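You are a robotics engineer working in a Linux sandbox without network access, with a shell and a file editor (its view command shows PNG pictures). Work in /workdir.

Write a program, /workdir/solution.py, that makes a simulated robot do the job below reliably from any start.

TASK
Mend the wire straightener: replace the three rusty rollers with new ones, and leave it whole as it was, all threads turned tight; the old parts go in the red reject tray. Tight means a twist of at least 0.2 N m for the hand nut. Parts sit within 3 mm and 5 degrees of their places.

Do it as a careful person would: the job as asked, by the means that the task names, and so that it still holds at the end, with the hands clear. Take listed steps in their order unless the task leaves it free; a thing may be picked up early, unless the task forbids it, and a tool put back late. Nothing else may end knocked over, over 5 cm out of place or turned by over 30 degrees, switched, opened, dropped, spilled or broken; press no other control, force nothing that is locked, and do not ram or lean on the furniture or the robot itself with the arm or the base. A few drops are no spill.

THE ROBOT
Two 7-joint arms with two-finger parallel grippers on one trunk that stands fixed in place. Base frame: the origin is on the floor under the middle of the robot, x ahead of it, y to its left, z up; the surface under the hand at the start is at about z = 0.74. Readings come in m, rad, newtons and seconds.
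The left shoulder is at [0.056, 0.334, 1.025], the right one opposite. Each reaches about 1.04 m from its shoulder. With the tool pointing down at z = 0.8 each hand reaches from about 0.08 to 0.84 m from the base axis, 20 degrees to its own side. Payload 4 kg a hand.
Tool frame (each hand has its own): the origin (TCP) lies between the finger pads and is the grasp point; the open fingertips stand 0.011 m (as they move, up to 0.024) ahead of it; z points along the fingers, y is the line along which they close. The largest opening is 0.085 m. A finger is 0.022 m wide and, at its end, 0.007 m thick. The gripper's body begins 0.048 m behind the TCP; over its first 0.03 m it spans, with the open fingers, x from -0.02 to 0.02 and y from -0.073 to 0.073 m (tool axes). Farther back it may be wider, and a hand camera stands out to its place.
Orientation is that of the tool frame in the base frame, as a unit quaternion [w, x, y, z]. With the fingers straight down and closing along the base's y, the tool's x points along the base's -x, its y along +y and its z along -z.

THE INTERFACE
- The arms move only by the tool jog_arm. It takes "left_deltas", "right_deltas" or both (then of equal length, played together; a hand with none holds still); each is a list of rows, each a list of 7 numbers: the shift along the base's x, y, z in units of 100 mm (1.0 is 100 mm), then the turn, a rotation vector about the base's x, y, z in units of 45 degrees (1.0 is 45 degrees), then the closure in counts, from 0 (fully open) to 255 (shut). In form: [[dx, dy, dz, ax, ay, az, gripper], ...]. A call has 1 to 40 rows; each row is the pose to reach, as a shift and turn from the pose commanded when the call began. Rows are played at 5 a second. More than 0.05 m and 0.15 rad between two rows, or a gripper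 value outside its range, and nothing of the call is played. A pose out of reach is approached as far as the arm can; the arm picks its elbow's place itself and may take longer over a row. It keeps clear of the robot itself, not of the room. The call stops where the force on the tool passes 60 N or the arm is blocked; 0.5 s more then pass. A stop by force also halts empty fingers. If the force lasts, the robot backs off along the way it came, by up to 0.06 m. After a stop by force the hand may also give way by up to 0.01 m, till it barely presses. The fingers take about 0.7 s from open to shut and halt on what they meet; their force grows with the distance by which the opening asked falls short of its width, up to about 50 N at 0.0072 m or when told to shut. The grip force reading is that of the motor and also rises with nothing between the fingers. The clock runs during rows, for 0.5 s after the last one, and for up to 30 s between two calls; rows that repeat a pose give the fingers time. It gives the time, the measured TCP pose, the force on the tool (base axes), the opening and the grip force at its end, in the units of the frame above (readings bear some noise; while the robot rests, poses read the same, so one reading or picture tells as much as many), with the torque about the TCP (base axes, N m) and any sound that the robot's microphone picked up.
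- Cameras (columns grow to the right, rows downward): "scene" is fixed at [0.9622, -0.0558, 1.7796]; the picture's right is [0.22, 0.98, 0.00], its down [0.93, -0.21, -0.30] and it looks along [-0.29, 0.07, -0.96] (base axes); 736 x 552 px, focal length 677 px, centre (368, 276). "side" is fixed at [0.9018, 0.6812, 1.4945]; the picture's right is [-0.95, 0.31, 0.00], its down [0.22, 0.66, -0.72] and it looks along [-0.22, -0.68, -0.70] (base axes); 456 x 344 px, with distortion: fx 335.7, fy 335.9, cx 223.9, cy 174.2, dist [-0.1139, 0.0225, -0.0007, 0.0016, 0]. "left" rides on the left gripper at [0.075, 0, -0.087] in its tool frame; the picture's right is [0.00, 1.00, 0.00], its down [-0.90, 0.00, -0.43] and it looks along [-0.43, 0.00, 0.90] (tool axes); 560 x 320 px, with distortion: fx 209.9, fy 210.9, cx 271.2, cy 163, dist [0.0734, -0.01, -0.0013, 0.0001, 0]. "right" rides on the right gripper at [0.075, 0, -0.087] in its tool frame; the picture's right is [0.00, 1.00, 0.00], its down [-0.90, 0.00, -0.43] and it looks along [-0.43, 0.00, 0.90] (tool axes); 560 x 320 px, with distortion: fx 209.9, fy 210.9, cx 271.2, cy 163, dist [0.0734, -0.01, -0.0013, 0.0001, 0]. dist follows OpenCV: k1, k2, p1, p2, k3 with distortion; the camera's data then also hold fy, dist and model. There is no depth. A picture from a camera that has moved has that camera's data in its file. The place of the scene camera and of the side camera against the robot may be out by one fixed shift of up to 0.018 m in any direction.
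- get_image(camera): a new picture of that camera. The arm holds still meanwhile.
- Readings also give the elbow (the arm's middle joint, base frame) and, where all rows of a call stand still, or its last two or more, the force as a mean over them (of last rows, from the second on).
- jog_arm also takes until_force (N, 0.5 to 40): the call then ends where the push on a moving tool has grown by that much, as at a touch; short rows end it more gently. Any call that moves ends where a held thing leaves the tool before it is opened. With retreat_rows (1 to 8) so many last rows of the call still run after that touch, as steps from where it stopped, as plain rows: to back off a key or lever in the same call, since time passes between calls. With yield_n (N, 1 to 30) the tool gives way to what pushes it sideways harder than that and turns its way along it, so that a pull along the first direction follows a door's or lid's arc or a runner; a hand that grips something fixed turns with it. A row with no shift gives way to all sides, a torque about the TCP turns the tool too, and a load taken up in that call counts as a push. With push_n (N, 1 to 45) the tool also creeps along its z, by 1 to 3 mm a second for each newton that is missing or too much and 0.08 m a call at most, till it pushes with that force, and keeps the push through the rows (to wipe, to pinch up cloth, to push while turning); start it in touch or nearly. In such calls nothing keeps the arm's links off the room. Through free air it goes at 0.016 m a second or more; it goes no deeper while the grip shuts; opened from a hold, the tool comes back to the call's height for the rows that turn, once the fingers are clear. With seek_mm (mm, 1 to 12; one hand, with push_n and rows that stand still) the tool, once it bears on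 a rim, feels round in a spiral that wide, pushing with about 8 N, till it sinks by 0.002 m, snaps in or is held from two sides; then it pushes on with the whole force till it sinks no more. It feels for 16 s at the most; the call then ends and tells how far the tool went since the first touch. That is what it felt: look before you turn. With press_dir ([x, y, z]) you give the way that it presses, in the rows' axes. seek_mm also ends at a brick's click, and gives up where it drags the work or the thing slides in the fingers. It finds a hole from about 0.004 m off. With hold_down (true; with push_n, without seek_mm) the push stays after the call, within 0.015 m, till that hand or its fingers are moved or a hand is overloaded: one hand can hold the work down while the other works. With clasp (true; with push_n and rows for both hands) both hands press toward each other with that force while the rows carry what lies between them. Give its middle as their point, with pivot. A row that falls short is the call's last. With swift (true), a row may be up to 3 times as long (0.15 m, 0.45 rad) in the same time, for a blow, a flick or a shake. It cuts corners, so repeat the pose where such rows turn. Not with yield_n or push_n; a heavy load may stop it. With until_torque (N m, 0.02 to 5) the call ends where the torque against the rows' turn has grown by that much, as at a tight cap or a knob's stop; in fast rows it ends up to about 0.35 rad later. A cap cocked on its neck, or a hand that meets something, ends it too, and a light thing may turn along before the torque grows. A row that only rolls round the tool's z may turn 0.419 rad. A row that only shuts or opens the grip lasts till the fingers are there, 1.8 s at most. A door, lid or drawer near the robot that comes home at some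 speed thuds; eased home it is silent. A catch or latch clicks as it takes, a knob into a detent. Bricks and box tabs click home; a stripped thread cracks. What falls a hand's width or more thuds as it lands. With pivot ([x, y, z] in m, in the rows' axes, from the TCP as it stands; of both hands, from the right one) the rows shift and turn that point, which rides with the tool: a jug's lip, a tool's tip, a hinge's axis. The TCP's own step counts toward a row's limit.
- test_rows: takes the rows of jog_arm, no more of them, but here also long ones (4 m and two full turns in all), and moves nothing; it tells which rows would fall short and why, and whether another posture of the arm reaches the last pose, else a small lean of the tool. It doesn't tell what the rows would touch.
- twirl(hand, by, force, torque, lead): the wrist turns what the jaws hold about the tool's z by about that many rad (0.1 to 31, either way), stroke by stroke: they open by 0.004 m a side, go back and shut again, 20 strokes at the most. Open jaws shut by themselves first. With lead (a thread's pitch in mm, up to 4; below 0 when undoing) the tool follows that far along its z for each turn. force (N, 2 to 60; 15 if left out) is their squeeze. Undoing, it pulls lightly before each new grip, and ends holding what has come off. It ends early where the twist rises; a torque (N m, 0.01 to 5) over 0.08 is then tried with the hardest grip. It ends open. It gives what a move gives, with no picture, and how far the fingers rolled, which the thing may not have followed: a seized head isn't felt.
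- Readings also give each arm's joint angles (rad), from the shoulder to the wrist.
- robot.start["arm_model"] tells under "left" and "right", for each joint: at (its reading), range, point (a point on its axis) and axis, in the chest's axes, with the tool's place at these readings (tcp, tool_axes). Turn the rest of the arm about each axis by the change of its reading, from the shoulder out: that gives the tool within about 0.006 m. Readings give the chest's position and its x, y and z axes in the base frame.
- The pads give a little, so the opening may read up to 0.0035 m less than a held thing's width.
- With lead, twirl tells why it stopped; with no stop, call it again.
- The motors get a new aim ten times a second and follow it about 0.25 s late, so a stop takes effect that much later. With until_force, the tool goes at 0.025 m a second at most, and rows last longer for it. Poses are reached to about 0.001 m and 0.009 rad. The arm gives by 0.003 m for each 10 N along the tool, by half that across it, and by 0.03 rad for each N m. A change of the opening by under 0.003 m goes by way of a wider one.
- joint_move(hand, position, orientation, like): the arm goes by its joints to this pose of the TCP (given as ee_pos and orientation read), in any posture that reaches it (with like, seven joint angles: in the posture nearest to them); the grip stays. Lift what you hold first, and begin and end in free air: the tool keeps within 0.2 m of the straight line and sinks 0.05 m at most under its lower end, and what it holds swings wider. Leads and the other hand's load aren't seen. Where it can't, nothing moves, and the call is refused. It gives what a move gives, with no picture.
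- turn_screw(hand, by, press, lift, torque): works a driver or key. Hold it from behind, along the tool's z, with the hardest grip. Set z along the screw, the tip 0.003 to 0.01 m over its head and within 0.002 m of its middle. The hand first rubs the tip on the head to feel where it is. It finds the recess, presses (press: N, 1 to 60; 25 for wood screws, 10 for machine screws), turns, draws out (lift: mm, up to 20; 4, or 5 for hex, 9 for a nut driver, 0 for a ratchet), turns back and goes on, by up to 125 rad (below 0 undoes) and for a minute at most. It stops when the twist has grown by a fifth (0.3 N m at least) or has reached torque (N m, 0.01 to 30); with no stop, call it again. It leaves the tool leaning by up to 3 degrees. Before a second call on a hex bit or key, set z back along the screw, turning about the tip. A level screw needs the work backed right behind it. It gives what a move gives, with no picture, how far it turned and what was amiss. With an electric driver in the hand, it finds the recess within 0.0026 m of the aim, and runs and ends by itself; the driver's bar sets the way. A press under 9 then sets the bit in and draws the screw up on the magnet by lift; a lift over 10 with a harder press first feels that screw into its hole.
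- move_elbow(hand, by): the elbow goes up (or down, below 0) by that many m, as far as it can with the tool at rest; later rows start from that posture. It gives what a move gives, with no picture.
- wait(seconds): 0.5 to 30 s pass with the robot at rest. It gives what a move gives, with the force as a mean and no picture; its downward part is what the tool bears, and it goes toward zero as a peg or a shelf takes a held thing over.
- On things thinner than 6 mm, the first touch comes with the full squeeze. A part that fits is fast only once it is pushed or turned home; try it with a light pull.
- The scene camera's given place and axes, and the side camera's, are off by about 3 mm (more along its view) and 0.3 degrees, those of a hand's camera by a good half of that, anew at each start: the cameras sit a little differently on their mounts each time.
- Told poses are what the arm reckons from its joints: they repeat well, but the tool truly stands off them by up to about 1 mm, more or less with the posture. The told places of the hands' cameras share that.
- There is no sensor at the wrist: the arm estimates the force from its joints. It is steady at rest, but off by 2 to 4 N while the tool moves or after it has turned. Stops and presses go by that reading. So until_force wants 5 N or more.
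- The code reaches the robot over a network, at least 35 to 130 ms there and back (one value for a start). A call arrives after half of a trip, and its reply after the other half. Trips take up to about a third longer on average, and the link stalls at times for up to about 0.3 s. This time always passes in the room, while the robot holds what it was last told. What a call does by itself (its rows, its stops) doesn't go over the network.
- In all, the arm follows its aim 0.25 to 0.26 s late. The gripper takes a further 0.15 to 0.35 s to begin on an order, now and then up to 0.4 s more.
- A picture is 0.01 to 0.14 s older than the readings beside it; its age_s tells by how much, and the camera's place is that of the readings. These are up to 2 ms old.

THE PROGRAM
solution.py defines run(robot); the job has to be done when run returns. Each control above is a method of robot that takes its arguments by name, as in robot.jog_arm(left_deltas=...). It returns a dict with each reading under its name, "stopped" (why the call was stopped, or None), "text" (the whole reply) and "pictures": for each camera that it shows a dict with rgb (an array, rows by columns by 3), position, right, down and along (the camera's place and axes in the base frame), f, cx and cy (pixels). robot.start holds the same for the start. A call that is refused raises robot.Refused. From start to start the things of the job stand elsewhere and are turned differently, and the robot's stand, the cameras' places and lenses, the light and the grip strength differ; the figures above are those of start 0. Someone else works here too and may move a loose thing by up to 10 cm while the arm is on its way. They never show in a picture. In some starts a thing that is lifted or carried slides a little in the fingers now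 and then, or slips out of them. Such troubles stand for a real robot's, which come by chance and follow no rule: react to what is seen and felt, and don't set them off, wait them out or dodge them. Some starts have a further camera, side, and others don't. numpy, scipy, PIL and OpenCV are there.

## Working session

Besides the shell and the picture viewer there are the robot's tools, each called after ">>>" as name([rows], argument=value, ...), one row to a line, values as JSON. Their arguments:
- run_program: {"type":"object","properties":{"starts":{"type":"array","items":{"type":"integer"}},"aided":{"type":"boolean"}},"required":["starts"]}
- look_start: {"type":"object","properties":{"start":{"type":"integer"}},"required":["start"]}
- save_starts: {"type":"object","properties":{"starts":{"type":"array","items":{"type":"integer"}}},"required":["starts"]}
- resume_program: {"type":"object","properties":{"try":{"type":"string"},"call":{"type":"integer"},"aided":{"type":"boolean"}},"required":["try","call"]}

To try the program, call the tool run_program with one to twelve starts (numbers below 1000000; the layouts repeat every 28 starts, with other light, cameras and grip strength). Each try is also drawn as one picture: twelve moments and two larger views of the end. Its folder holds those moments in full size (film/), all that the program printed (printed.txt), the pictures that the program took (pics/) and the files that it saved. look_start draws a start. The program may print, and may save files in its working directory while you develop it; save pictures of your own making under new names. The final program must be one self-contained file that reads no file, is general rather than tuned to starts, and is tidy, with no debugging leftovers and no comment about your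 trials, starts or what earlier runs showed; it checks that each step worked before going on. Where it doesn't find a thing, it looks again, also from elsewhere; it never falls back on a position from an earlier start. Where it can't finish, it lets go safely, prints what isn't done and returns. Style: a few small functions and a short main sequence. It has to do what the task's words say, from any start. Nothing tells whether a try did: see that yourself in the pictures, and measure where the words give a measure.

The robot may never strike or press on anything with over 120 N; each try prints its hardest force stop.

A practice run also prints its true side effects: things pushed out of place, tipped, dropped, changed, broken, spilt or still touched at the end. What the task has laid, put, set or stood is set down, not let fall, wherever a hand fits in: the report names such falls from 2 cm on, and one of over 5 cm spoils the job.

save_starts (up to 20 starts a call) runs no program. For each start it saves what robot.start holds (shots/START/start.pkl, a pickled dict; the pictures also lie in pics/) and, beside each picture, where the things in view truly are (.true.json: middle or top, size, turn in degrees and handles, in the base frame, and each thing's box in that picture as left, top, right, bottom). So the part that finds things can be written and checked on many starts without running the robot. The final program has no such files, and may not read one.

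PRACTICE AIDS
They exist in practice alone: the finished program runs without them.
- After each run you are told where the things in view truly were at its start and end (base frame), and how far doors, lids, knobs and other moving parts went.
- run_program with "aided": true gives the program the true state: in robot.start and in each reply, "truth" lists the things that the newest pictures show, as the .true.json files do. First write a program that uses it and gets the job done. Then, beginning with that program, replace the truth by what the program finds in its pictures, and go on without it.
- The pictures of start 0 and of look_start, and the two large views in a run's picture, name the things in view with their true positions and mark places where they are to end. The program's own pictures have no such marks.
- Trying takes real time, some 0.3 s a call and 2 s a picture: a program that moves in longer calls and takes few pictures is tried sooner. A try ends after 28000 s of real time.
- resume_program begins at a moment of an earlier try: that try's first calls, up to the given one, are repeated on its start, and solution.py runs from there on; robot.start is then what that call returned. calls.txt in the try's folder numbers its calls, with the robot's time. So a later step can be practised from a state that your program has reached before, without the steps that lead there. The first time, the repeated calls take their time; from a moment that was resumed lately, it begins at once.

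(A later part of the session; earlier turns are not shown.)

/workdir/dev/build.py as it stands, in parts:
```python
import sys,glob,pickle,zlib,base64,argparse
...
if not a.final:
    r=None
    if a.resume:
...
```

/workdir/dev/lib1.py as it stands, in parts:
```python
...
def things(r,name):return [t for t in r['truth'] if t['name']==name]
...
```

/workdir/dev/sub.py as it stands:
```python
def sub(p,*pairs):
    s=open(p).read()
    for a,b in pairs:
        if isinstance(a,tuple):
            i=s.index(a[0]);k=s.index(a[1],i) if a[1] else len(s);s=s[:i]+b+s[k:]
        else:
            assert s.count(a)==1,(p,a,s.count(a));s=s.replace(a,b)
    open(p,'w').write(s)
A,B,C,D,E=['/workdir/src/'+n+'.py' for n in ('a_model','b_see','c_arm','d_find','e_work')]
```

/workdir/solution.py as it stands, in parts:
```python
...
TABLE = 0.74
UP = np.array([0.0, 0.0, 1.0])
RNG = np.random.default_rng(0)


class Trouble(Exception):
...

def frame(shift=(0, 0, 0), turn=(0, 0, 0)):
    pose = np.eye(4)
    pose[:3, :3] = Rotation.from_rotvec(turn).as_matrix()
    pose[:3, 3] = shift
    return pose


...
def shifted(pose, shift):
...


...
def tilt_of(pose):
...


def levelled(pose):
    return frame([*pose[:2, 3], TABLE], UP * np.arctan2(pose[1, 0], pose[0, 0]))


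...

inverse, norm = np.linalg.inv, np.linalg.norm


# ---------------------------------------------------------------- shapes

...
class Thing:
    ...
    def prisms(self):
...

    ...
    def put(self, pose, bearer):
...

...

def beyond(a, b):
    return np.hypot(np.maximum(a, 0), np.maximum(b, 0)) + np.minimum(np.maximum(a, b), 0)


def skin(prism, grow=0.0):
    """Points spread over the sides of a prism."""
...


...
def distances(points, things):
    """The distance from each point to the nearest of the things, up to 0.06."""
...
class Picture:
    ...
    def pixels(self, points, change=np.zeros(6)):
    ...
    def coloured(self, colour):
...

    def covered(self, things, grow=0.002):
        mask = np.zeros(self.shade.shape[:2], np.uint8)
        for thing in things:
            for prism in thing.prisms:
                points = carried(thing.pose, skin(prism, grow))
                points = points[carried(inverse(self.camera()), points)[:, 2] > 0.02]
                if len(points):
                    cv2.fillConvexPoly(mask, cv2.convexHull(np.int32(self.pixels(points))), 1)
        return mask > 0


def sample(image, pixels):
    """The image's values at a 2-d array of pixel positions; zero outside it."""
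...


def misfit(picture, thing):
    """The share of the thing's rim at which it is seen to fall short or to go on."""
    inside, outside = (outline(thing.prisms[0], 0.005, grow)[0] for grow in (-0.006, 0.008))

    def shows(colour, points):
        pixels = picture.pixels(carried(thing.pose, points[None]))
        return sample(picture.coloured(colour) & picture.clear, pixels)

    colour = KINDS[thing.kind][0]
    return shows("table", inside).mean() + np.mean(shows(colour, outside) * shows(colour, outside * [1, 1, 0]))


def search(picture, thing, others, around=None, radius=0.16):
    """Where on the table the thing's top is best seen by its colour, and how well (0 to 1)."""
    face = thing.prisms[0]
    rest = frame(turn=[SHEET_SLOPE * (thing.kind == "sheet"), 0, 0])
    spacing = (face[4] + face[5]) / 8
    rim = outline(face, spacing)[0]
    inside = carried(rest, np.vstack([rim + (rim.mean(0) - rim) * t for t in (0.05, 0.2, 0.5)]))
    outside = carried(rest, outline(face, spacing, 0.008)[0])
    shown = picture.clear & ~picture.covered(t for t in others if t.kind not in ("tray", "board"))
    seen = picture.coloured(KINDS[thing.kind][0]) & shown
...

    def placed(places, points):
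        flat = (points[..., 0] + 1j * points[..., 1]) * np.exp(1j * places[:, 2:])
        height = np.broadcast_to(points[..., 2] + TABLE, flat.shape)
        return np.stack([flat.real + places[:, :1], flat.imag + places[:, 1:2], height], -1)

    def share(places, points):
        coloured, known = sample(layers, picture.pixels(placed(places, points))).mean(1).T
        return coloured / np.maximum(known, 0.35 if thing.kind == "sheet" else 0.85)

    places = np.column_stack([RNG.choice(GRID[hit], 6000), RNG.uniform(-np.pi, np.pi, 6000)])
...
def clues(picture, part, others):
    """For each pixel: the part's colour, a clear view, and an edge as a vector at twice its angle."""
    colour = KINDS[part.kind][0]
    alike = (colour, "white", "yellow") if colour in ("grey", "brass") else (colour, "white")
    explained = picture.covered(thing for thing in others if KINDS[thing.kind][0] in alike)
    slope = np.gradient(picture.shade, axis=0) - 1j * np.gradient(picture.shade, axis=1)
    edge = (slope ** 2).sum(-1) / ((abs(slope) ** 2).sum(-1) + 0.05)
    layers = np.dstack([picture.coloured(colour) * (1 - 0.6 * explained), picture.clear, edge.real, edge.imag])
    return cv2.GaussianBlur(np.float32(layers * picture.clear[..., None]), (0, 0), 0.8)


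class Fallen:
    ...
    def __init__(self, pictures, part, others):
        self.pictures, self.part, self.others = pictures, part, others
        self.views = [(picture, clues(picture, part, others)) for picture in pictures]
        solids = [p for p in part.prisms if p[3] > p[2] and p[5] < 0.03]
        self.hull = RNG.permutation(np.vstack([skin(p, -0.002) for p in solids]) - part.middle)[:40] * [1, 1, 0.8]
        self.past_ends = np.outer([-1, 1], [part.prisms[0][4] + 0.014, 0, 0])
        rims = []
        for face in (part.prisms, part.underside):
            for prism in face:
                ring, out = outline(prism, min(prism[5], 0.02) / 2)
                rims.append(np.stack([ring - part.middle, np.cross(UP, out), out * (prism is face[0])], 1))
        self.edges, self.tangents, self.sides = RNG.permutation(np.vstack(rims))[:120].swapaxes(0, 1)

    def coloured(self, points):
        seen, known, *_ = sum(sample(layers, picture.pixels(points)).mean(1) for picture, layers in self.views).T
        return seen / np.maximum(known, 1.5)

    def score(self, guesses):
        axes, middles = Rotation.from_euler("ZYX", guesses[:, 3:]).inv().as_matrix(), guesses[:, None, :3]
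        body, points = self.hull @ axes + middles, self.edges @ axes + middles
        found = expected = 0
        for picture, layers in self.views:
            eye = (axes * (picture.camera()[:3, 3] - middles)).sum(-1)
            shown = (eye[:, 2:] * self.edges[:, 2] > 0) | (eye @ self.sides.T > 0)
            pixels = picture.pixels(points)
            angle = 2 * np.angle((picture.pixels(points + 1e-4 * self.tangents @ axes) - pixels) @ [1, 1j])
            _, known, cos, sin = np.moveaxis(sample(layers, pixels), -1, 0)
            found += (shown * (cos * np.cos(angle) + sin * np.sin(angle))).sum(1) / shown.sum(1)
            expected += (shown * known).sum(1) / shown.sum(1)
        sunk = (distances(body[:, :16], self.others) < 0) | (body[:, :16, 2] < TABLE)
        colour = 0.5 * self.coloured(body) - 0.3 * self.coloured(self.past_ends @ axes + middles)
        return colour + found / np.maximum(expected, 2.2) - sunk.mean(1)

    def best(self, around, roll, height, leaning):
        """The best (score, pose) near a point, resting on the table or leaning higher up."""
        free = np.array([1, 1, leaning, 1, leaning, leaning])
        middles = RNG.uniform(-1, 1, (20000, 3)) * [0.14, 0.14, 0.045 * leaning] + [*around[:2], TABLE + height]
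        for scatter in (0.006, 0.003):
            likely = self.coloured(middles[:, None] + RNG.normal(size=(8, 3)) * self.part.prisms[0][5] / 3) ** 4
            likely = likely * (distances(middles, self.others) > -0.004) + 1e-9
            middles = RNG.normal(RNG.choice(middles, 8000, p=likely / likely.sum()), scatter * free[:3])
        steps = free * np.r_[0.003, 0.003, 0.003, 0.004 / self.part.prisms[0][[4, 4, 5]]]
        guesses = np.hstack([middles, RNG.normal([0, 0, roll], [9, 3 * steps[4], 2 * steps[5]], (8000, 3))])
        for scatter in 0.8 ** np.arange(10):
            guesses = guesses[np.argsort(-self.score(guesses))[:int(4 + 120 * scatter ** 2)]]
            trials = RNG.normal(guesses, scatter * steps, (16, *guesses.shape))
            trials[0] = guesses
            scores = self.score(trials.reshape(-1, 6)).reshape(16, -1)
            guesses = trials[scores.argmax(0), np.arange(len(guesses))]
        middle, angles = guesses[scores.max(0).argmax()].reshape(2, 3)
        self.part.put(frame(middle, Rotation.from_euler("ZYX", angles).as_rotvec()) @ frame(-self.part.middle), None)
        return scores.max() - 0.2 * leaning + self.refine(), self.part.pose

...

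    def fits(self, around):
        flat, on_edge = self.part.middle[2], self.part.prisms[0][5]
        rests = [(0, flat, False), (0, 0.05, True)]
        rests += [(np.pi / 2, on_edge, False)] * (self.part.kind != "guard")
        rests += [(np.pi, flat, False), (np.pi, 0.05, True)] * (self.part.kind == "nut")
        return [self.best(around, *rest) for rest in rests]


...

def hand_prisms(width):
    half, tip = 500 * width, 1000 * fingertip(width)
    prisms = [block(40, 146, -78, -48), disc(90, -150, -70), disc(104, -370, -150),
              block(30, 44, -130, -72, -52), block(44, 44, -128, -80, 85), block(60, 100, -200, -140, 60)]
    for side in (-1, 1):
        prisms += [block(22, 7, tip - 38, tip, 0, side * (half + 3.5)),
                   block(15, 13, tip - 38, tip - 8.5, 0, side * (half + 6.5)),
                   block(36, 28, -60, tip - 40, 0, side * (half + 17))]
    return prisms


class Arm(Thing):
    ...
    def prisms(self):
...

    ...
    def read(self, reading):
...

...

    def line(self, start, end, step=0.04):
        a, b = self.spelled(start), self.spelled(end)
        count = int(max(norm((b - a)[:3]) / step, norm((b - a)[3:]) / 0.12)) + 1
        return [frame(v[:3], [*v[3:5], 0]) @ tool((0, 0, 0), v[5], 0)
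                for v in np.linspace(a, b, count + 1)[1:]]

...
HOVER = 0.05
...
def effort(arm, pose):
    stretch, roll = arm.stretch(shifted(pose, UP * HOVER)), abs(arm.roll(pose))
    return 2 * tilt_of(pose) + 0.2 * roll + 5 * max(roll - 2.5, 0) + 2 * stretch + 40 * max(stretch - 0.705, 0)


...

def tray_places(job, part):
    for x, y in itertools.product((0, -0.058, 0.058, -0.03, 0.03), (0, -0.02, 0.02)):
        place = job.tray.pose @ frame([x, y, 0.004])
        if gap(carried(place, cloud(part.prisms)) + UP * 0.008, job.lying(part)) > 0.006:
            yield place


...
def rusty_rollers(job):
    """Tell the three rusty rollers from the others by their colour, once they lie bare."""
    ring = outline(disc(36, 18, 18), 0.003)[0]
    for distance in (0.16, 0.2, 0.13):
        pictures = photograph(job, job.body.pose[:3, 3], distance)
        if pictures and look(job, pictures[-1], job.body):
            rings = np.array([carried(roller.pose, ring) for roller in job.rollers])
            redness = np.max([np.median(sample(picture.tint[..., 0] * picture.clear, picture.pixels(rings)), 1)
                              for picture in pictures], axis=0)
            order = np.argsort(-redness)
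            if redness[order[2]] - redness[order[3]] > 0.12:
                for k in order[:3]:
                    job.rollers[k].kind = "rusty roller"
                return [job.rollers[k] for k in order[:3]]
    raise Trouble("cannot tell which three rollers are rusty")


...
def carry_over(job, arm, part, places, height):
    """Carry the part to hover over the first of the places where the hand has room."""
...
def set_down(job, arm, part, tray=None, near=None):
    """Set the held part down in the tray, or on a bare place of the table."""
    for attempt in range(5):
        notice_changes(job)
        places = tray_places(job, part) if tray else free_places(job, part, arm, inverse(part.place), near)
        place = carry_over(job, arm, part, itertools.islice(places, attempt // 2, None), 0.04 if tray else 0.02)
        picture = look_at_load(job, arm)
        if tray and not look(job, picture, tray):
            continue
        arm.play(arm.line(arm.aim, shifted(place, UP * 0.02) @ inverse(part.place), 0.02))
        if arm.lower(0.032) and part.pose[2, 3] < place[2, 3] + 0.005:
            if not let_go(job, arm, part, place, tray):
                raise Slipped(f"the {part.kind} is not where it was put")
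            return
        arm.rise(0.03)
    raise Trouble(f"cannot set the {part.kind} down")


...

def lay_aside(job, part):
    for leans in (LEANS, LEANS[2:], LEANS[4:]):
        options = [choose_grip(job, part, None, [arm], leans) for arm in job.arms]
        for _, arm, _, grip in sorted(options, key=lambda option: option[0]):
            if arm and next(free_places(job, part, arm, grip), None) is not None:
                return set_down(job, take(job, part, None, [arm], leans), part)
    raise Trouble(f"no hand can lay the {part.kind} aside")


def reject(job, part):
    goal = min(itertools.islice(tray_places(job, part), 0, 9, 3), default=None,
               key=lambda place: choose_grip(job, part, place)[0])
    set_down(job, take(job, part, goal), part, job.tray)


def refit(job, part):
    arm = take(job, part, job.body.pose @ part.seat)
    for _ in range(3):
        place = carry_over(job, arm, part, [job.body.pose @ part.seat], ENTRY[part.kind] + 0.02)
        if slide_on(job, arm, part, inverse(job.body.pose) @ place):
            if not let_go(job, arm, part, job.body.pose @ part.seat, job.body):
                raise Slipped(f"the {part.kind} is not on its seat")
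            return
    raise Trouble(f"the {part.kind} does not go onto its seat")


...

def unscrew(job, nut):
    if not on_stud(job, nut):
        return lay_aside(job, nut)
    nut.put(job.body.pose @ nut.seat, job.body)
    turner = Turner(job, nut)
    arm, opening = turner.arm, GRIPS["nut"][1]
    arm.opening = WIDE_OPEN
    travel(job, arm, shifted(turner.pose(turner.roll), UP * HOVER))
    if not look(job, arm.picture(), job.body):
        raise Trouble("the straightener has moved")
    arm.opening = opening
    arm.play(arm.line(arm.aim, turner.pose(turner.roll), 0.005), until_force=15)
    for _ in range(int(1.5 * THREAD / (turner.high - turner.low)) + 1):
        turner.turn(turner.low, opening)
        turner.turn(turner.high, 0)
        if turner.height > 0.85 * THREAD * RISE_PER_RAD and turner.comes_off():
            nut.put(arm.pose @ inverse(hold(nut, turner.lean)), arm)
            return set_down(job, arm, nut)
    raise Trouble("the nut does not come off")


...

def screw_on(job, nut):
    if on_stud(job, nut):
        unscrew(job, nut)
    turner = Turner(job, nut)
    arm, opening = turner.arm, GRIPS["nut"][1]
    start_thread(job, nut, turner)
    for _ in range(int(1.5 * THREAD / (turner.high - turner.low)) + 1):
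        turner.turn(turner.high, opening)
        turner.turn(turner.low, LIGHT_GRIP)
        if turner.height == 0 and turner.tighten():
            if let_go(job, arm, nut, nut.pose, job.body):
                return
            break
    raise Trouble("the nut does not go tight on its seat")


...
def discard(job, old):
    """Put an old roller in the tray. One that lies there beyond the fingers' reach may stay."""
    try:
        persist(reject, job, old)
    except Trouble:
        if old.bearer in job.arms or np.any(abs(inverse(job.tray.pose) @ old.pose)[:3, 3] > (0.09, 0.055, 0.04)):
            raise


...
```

```bash
cd /workdir && cat > t.py <<'E'
exec(open('dev/sub.py').read())
sub(A,
('def frame(shift=(0, 0, 0), turn=(0, 0, 0)):\n','def frame(shift=(0, 0, 0), turn=(0, 0, 0)):\n    """A pose as a 4 x 4 matrix, from a shift and a rotation vector."""\n'),
('def levelled(pose):\n','def levelled(pose):\n    """The pose, laid flat on the table."""\n'),
('\n\ninverse, norm = np.linalg.inv, np.linalg.norm\n',''),
('RNG = np.random.default_rng(0)\n','RNG = np.random.default_rng(0)\ninverse, norm = np.linalg.inv, np.linalg.norm\n'),
('def beyond(a, b):\n','def beyond(a, b):\n    """The signed distance to a corner, from those to its two faces."""\n'),
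)
sub(B,
('''    return shows("table", inside).mean() + np.mean(shows(colour, outside) * shows(colour, outside * [1, 1, 0]))
''','''    goes_on = shows(colour, outside) * shows(colour, outside * [1, 1, 0])
    return shows("table", inside).mean() + goes_on.mean()
'''),
('''    layers = np.dstack([picture.coloured(colour) * (1 - 0.6 * explained), picture.clear, edge.real, edge.imag])
''','''    coloured = picture.coloured(colour) * (1 - 0.6 * explained)
    layers = np.dstack([coloured, picture.clear, edge.real, edge.imag])
'''),
('''        self.hull = RNG.permutation(np.vstack([skin(p, -0.002) for p in solids]) - part.middle)[:40] * [1, 1, 0.8]
''','''        hull = np.vstack([skin(p, -0.002) for p in solids]) - part.middle
        self.hull = RNG.permutation(hull)[:40] * [1, 1, 0.8]
'''),
('''        seen, known, *_ = sum(sample(layers, picture.pixels(points)).mean(1) for picture, layers in self.views).T
''','''        seen, known, *_ = sum(sample(layers, picture.pixels(points)).mean(1)
                              for picture, layers in self.views).T
'''),
('''        middles = RNG.uniform(-1, 1, (20000, 3)) * [0.14, 0.14, 0.045 * leaning] + [*around[:2], TABLE + height]
''','''        middles = RNG.uniform(-1, 1, (20000, 3)) * [0.14, 0.14, 0.045 * leaning]
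        middles += [*around[:2], TABLE + height]
'''),
('''            likely = self.coloured(middles[:, None] + RNG.normal(size=(8, 3)) * self.part.prisms[0][5] / 3) ** 4
            likely = likely * (distances(middles, self.others) > -0.004) + 1e-9
''','''            nearby = middles[:, None] + RNG.normal(size=(8, 3)) * self.part.prisms[0][5] / 3
            likely = self.coloured(nearby) ** 4 * (distances(middles, self.others) > -0.004) + 1e-9
'''),
('''        self.part.put(frame(middle, Rotation.from_euler("ZYX", angles).as_rotvec()) @ frame(-self.part.middle), None)
''','''        centre = frame(middle, Rotation.from_euler("ZYX", angles).as_rotvec())
        self.part.put(centre @ frame(-self.part.middle), None)
'''),
('''    def score(self, guesses):
''','''    def score(self, guesses):
        """How well each guess agrees with the colours and edges seen, and keeps out of other things."""
'''),
('''    def fits(self, around):
''','''    def fits(self, around):
        """The best fit for each way in which the part can come to rest."""
'''),
('''    def covered(self, things, grow=0.002):
''','''    def covered(self, things, grow=0.002):
        """The pixels that the things take up."""
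'''),
)
sub(C,
('''    stretch, roll = arm.stretch(shifted(pose, UP * HOVER)), abs(arm.roll(pose))
    return 2 * tilt_of(pose) + 0.2 * roll + 5 * max(roll - 2.5, 0) + 2 * stretch + 40 * max(stretch - 0.705, 0)
''','''    """How awkward a pose is: leaning, rolled far or stretched out."""
    stretch, roll = arm.stretch(shifted(pose, UP * HOVER)), abs(arm.roll(pose))
    near_limits = 5 * max(roll - 2.5, 0) + 40 * max(stretch - 0.705, 0)
    return 2 * tilt_of(pose) + 0.2 * roll + 2 * stretch + near_limits
'''),
('def hand_prisms(width):\n','def hand_prisms(width):\n    """The gripper, its camera and the wrist, in the tool\'s axes."""\n'),
('''    def line(self, start, end, step=0.04):
''','''    def line(self, start, end, step=0.04):
        """Poses from start to end, each within one row of the last."""
'''),
('def tray_places(job, part):\n','def tray_places(job, part):\n    """Free places on the floor of the tray."""\n'),
)
sub(D,
('''            redness = np.max([np.median(sample(picture.tint[..., 0] * picture.clear, picture.pixels(rings)), 1)
                              for picture in pictures], axis=0)
''','''            tints = [sample(p.tint[..., 0] * p.clear, p.pixels(rings)) for p in pictures]
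            redness = np.median(tints, axis=2).max(0)
'''),
)
sub(E,
('''        place = carry_over(job, arm, part, itertools.islice(places, attempt // 2, None), 0.04 if tray else 0.02)
''','''        untried = itertools.islice(places, attempt // 2, None)
        place = carry_over(job, arm, part, untried, 0.04 if tray else 0.02)
'''),
('''        if old.bearer in job.arms or np.any(abs(inverse(job.tray.pose) @ old.pose)[:3, 3] > (0.09, 0.055, 0.04)):
''','''        from_middle = abs(inverse(job.tray.pose) @ old.pose)[:3, 3]
        if old.bearer in job.arms or np.any(from_middle > (0.09, 0.055, 0.04)):
'''),
('def lay_aside(job, part):\n','def lay_aside(job, part):\n    """Take a part off and set it on the table, with a grip that leaves a place for it."""\n'),
('def reject(job, part):\n','def reject(job, part):\n    """Take an old roller and set it in the tray."""\n'),
('def refit(job, part):\n','def refit(job, part):\n    """Fetch a part, slide it onto its seat and see that it stays there."""\n'),
('def unscrew(job, nut):\n','def unscrew(job, nut):\n    """Turn a nut off its stud and set it on the table."""\n'),
('def screw_on(job, nut):\n','def screw_on(job, nut):\n    """Start a nut on its stud, spin it down and turn it tight."""\n'),
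)
E
python3 t.py && awk 'length>110{print FILENAME": "FNR": "length}' src/*.py; python3 dev/build.py --final && wc -l solution.py && python3 - <<'E'
import ast,re
s=open('/workdir/solution.py').read();t=ast.parse(s)
names=[n.name for n in ast.walk(t) if isinstance(n,(ast.FunctionDef,ast.ClassDef))]+[x.id for n in t.body if isinstance(n,ast.Assign) for g in n.targets for x in ast.walk(g) if isinstance(x,ast.Name)]
print('unused',[n for n in names if len(re.findall(r'\b'+n+r'\b',s))<2])
print('longest',sorted(((n.end_lineno-n.lineno+1,n.name) for n in ast.walk(t) if isinstance(n,ast.FunctionDef)),reverse=True)[:8])
print(re.findall(r'.*(?:truth|open\(|start \d|trial|debug).*',s))
E
sed -n 50,64p solution.py
```

```text
1420 solution.py
unused ['run']
longest [(40, 'search'), (23, 'travel'), (23, 'align'), (21, 'play'), (21, 'best'), (20, 'unscrew'), (20, 'find_fallen'), (18, 'outline')]
['            trials = RNG.normal(guesses, scatter * steps, (16, *guesses.shape))', '            trials[0] = guesses', '            scores = self.score(trials.reshape(-1, 6)).reshape(16, -1)', '            guesses = trials[scores.argmax(0), np.arange(len(guesses))]']
    return np.arccos(min(abs(pose[2, 2]), 1.0))


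def levelled(pose):
    """The pose, laid flat on the table."""
    return frame([*pose[:2, 3], TABLE], UP * np.arctan2(pose[1, 0], pose[0, 0]))


def headed_like(model, pose):
    """The pose, turned end for end if that brings it nearer to the model."""
    return pose @ frame(turn=UP * np.pi * (pose[:3, 0] @ model[:3, 0] < 0))


def wrapped(angle):
    return (angle + np.pi) % (2 * np.pi) - np.pi
```

```bash
cd /workdir && (timeout 500 python3 dev/mock.py 3 2>&1 | tail -4 | cut -c1-200) & cd /workdir && (timeout 500 python3 dev/mock.py 12 2>&1 | tail -4 | cut -c1-200) & cd /workdir; cat dev/t_fallen.py | head -30; wait
```

```text
exec(open('dev/rec.py').read())
# all multi-view records x loose parts in view
import os
part=int(os.environ.get('P',0));NP=int(os.environ.get('NP',1));c=0
for R in [r for p in sys.argv[1:] for r in recs(p)]:
    done=set()
    for k,a in enumerate(R.A):
        if len(a['pics'])<3 or a['pics'][0] in done or 'calibrate' in a['who']:continue
        done.add(a['pics'][0]);j,p,_=R.al(k);mid=np.mean([q.camera()[:3,3] for q in p],0)
        for t in j.things:
            if t.kind in GRIPS and t.bearer is None:
                e=_err(t,R.truth)
                if e is None:continue
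                tr=carried(t.pose,UP*_NAMES[t.kind][1])-e[:3]/1000
                if norm((tr-mid)[:2])>.2 or norm(e[:3])>30:continue
                c+=1
                if c%NP!=part:continue
                P=t.pose;t0=time.process_time();o=[]
                for s,pose in Fallen(p,t,j.lying(t)).fits(tr+RNG.uniform(-.08,.08,3)):
                    t.put(pose,None);e=_err(t,R.truth)
                    o.append('s%.2f d%4.1f t%3.0f'%(s,norm(e[:3]),np.degrees(np.arccos(t.pose[2,2]))))
                print(R.name,k,'%-10s'%t.kind,'tilt%3.0f'%e[5],'|',' | '.join(o),'cpu %.0f'%(time.process_time()-t0),flush=True);t.put(P,None)
3 The rollers are replaced and the straightener is whole and tight.
   sim 707 grip 307 calls 327 pics 62 cpu 91 Nr0.0/5.6 Nl0.0/5.6 gu lo sh ru ru:l0.2 ru ro ro ro:r0.2 lo sh gu Nr0.0/5.6 nu Nl0.0/5.6 nu
12 The rollers are replaced and the straightener is whole and tight.
   sim 745 grip 321 calls 340 pics 67 cpu 115 Nr0.0/5.6 Nl0.0/5.6 gu lo sh ru ru ru:l0.2 ro ro ro:r0.3 lo sh gu Nr0.0/5.6 nu Nl0.0/5.6 nu
```

```bash
cd /workdir && cat > t.py <<'E'
exec(open('dev/sub.py').read())
sub(B,
('''    def placed(places, points):
        flat = (points[..., 0] + 1j * points[..., 1]) * np.exp(1j * places[:, 2:])
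        height = np.broadcast_to(points[..., 2] + TABLE, flat.shape)
        return np.stack([flat.real + places[:, :1], flat.imag + places[:, 1:2], height], -1)

''',''),
('''def search(picture, thing, others, around=None, radius=0.16):
''','''def placed(places, points):
    """The points of a thing as it would lie at each place (x, y, turn) on the table."""
    flat = (points[..., 0] + 1j * points[..., 1]) * np.exp(1j * places[:, 2:])
    height = np.broadcast_to(points[..., 2] + TABLE, flat.shape)
    return np.stack([flat.real + places[:, :1], flat.imag + places[:, 1:2], height], -1)


def search(picture, thing, others, around=None, radius=0.16):
'''),
)
s=open(B).read().replace('trials','variants');open(B,'w').write(s)
E
python3 t.py && python3 dev/build.py --final && (timeout 200 python3 dev/t_fallen.py 016_start74 | cut -c1-200 | head -4) && (timeout 300 python3 dev/mock.py 5 2>&1 | tail -2 | cut -c1-200); python3 dev/build.py --final; tail -22 solution.py
```

```text
016_start74 42 nut        tilt  0 | s2.05 d 1.3 t  0 | s1.84 d 1.4 t  1 | s1.23 d 6.5 t 88 | s1.48 d 5.6 t180 | s1.53 d 3.9 t 18 cpu 12
016_start74 42 nut        tilt  0 | s2.07 d 1.3 t  0 | s1.87 d 1.3 t  1 | s1.25 d 6.5 t 81 | s1.52 d 4.6 t180 | s1.32 d 4.7 t179 cpu 11
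016_start74 42 roller     tilt  0 | s0.59 d100.8 t  3 | s1.06 d131.6 t 58 | s0.85 d99.0 t 92 cpu 8
5 The rollers are replaced and the straightener is whole and tight.
   sim 823 grip 364 calls 371 pics 62 cpu 85 Nr0.0/5.6 Nl0.2/3.0 gu lo sh ru ru ru ro ro ro:r0.5 lo sh gu Nr0.0/5.6 nu Nl0.2/3.0 nu:l0.2
    """Let go of anything held, low over whatever bears it, and take the hands away."""
    with contextlib.suppress(Trouble, job.robot.Refused):
        empty_hands(job)
    with contextlib.suppress(Trouble, job.robot.Refused):
        for arm in job.arms:
            if arm.load:
                arm.lower(arm.load.pose[2, 3] - TABLE + 0.01)
                let_go(job, arm, arm.load, arm.load.pose, None)
        go_home(job)


def run(robot):
    job = Job(robot)
    steps = [unfold, survey, take_apart, swap_rollers, put_together, go_home]
    for done, step in enumerate(steps):
        try:
            step(job)
        except (Trouble, robot.Refused) as trouble:
            give_up(job)
            print(f"Stopped: {trouble}. Not done:", ", ".join(s.__name__ for s in steps[done:]))
            return
    print("The rollers are replaced and the straightener is whole and tight.")
```

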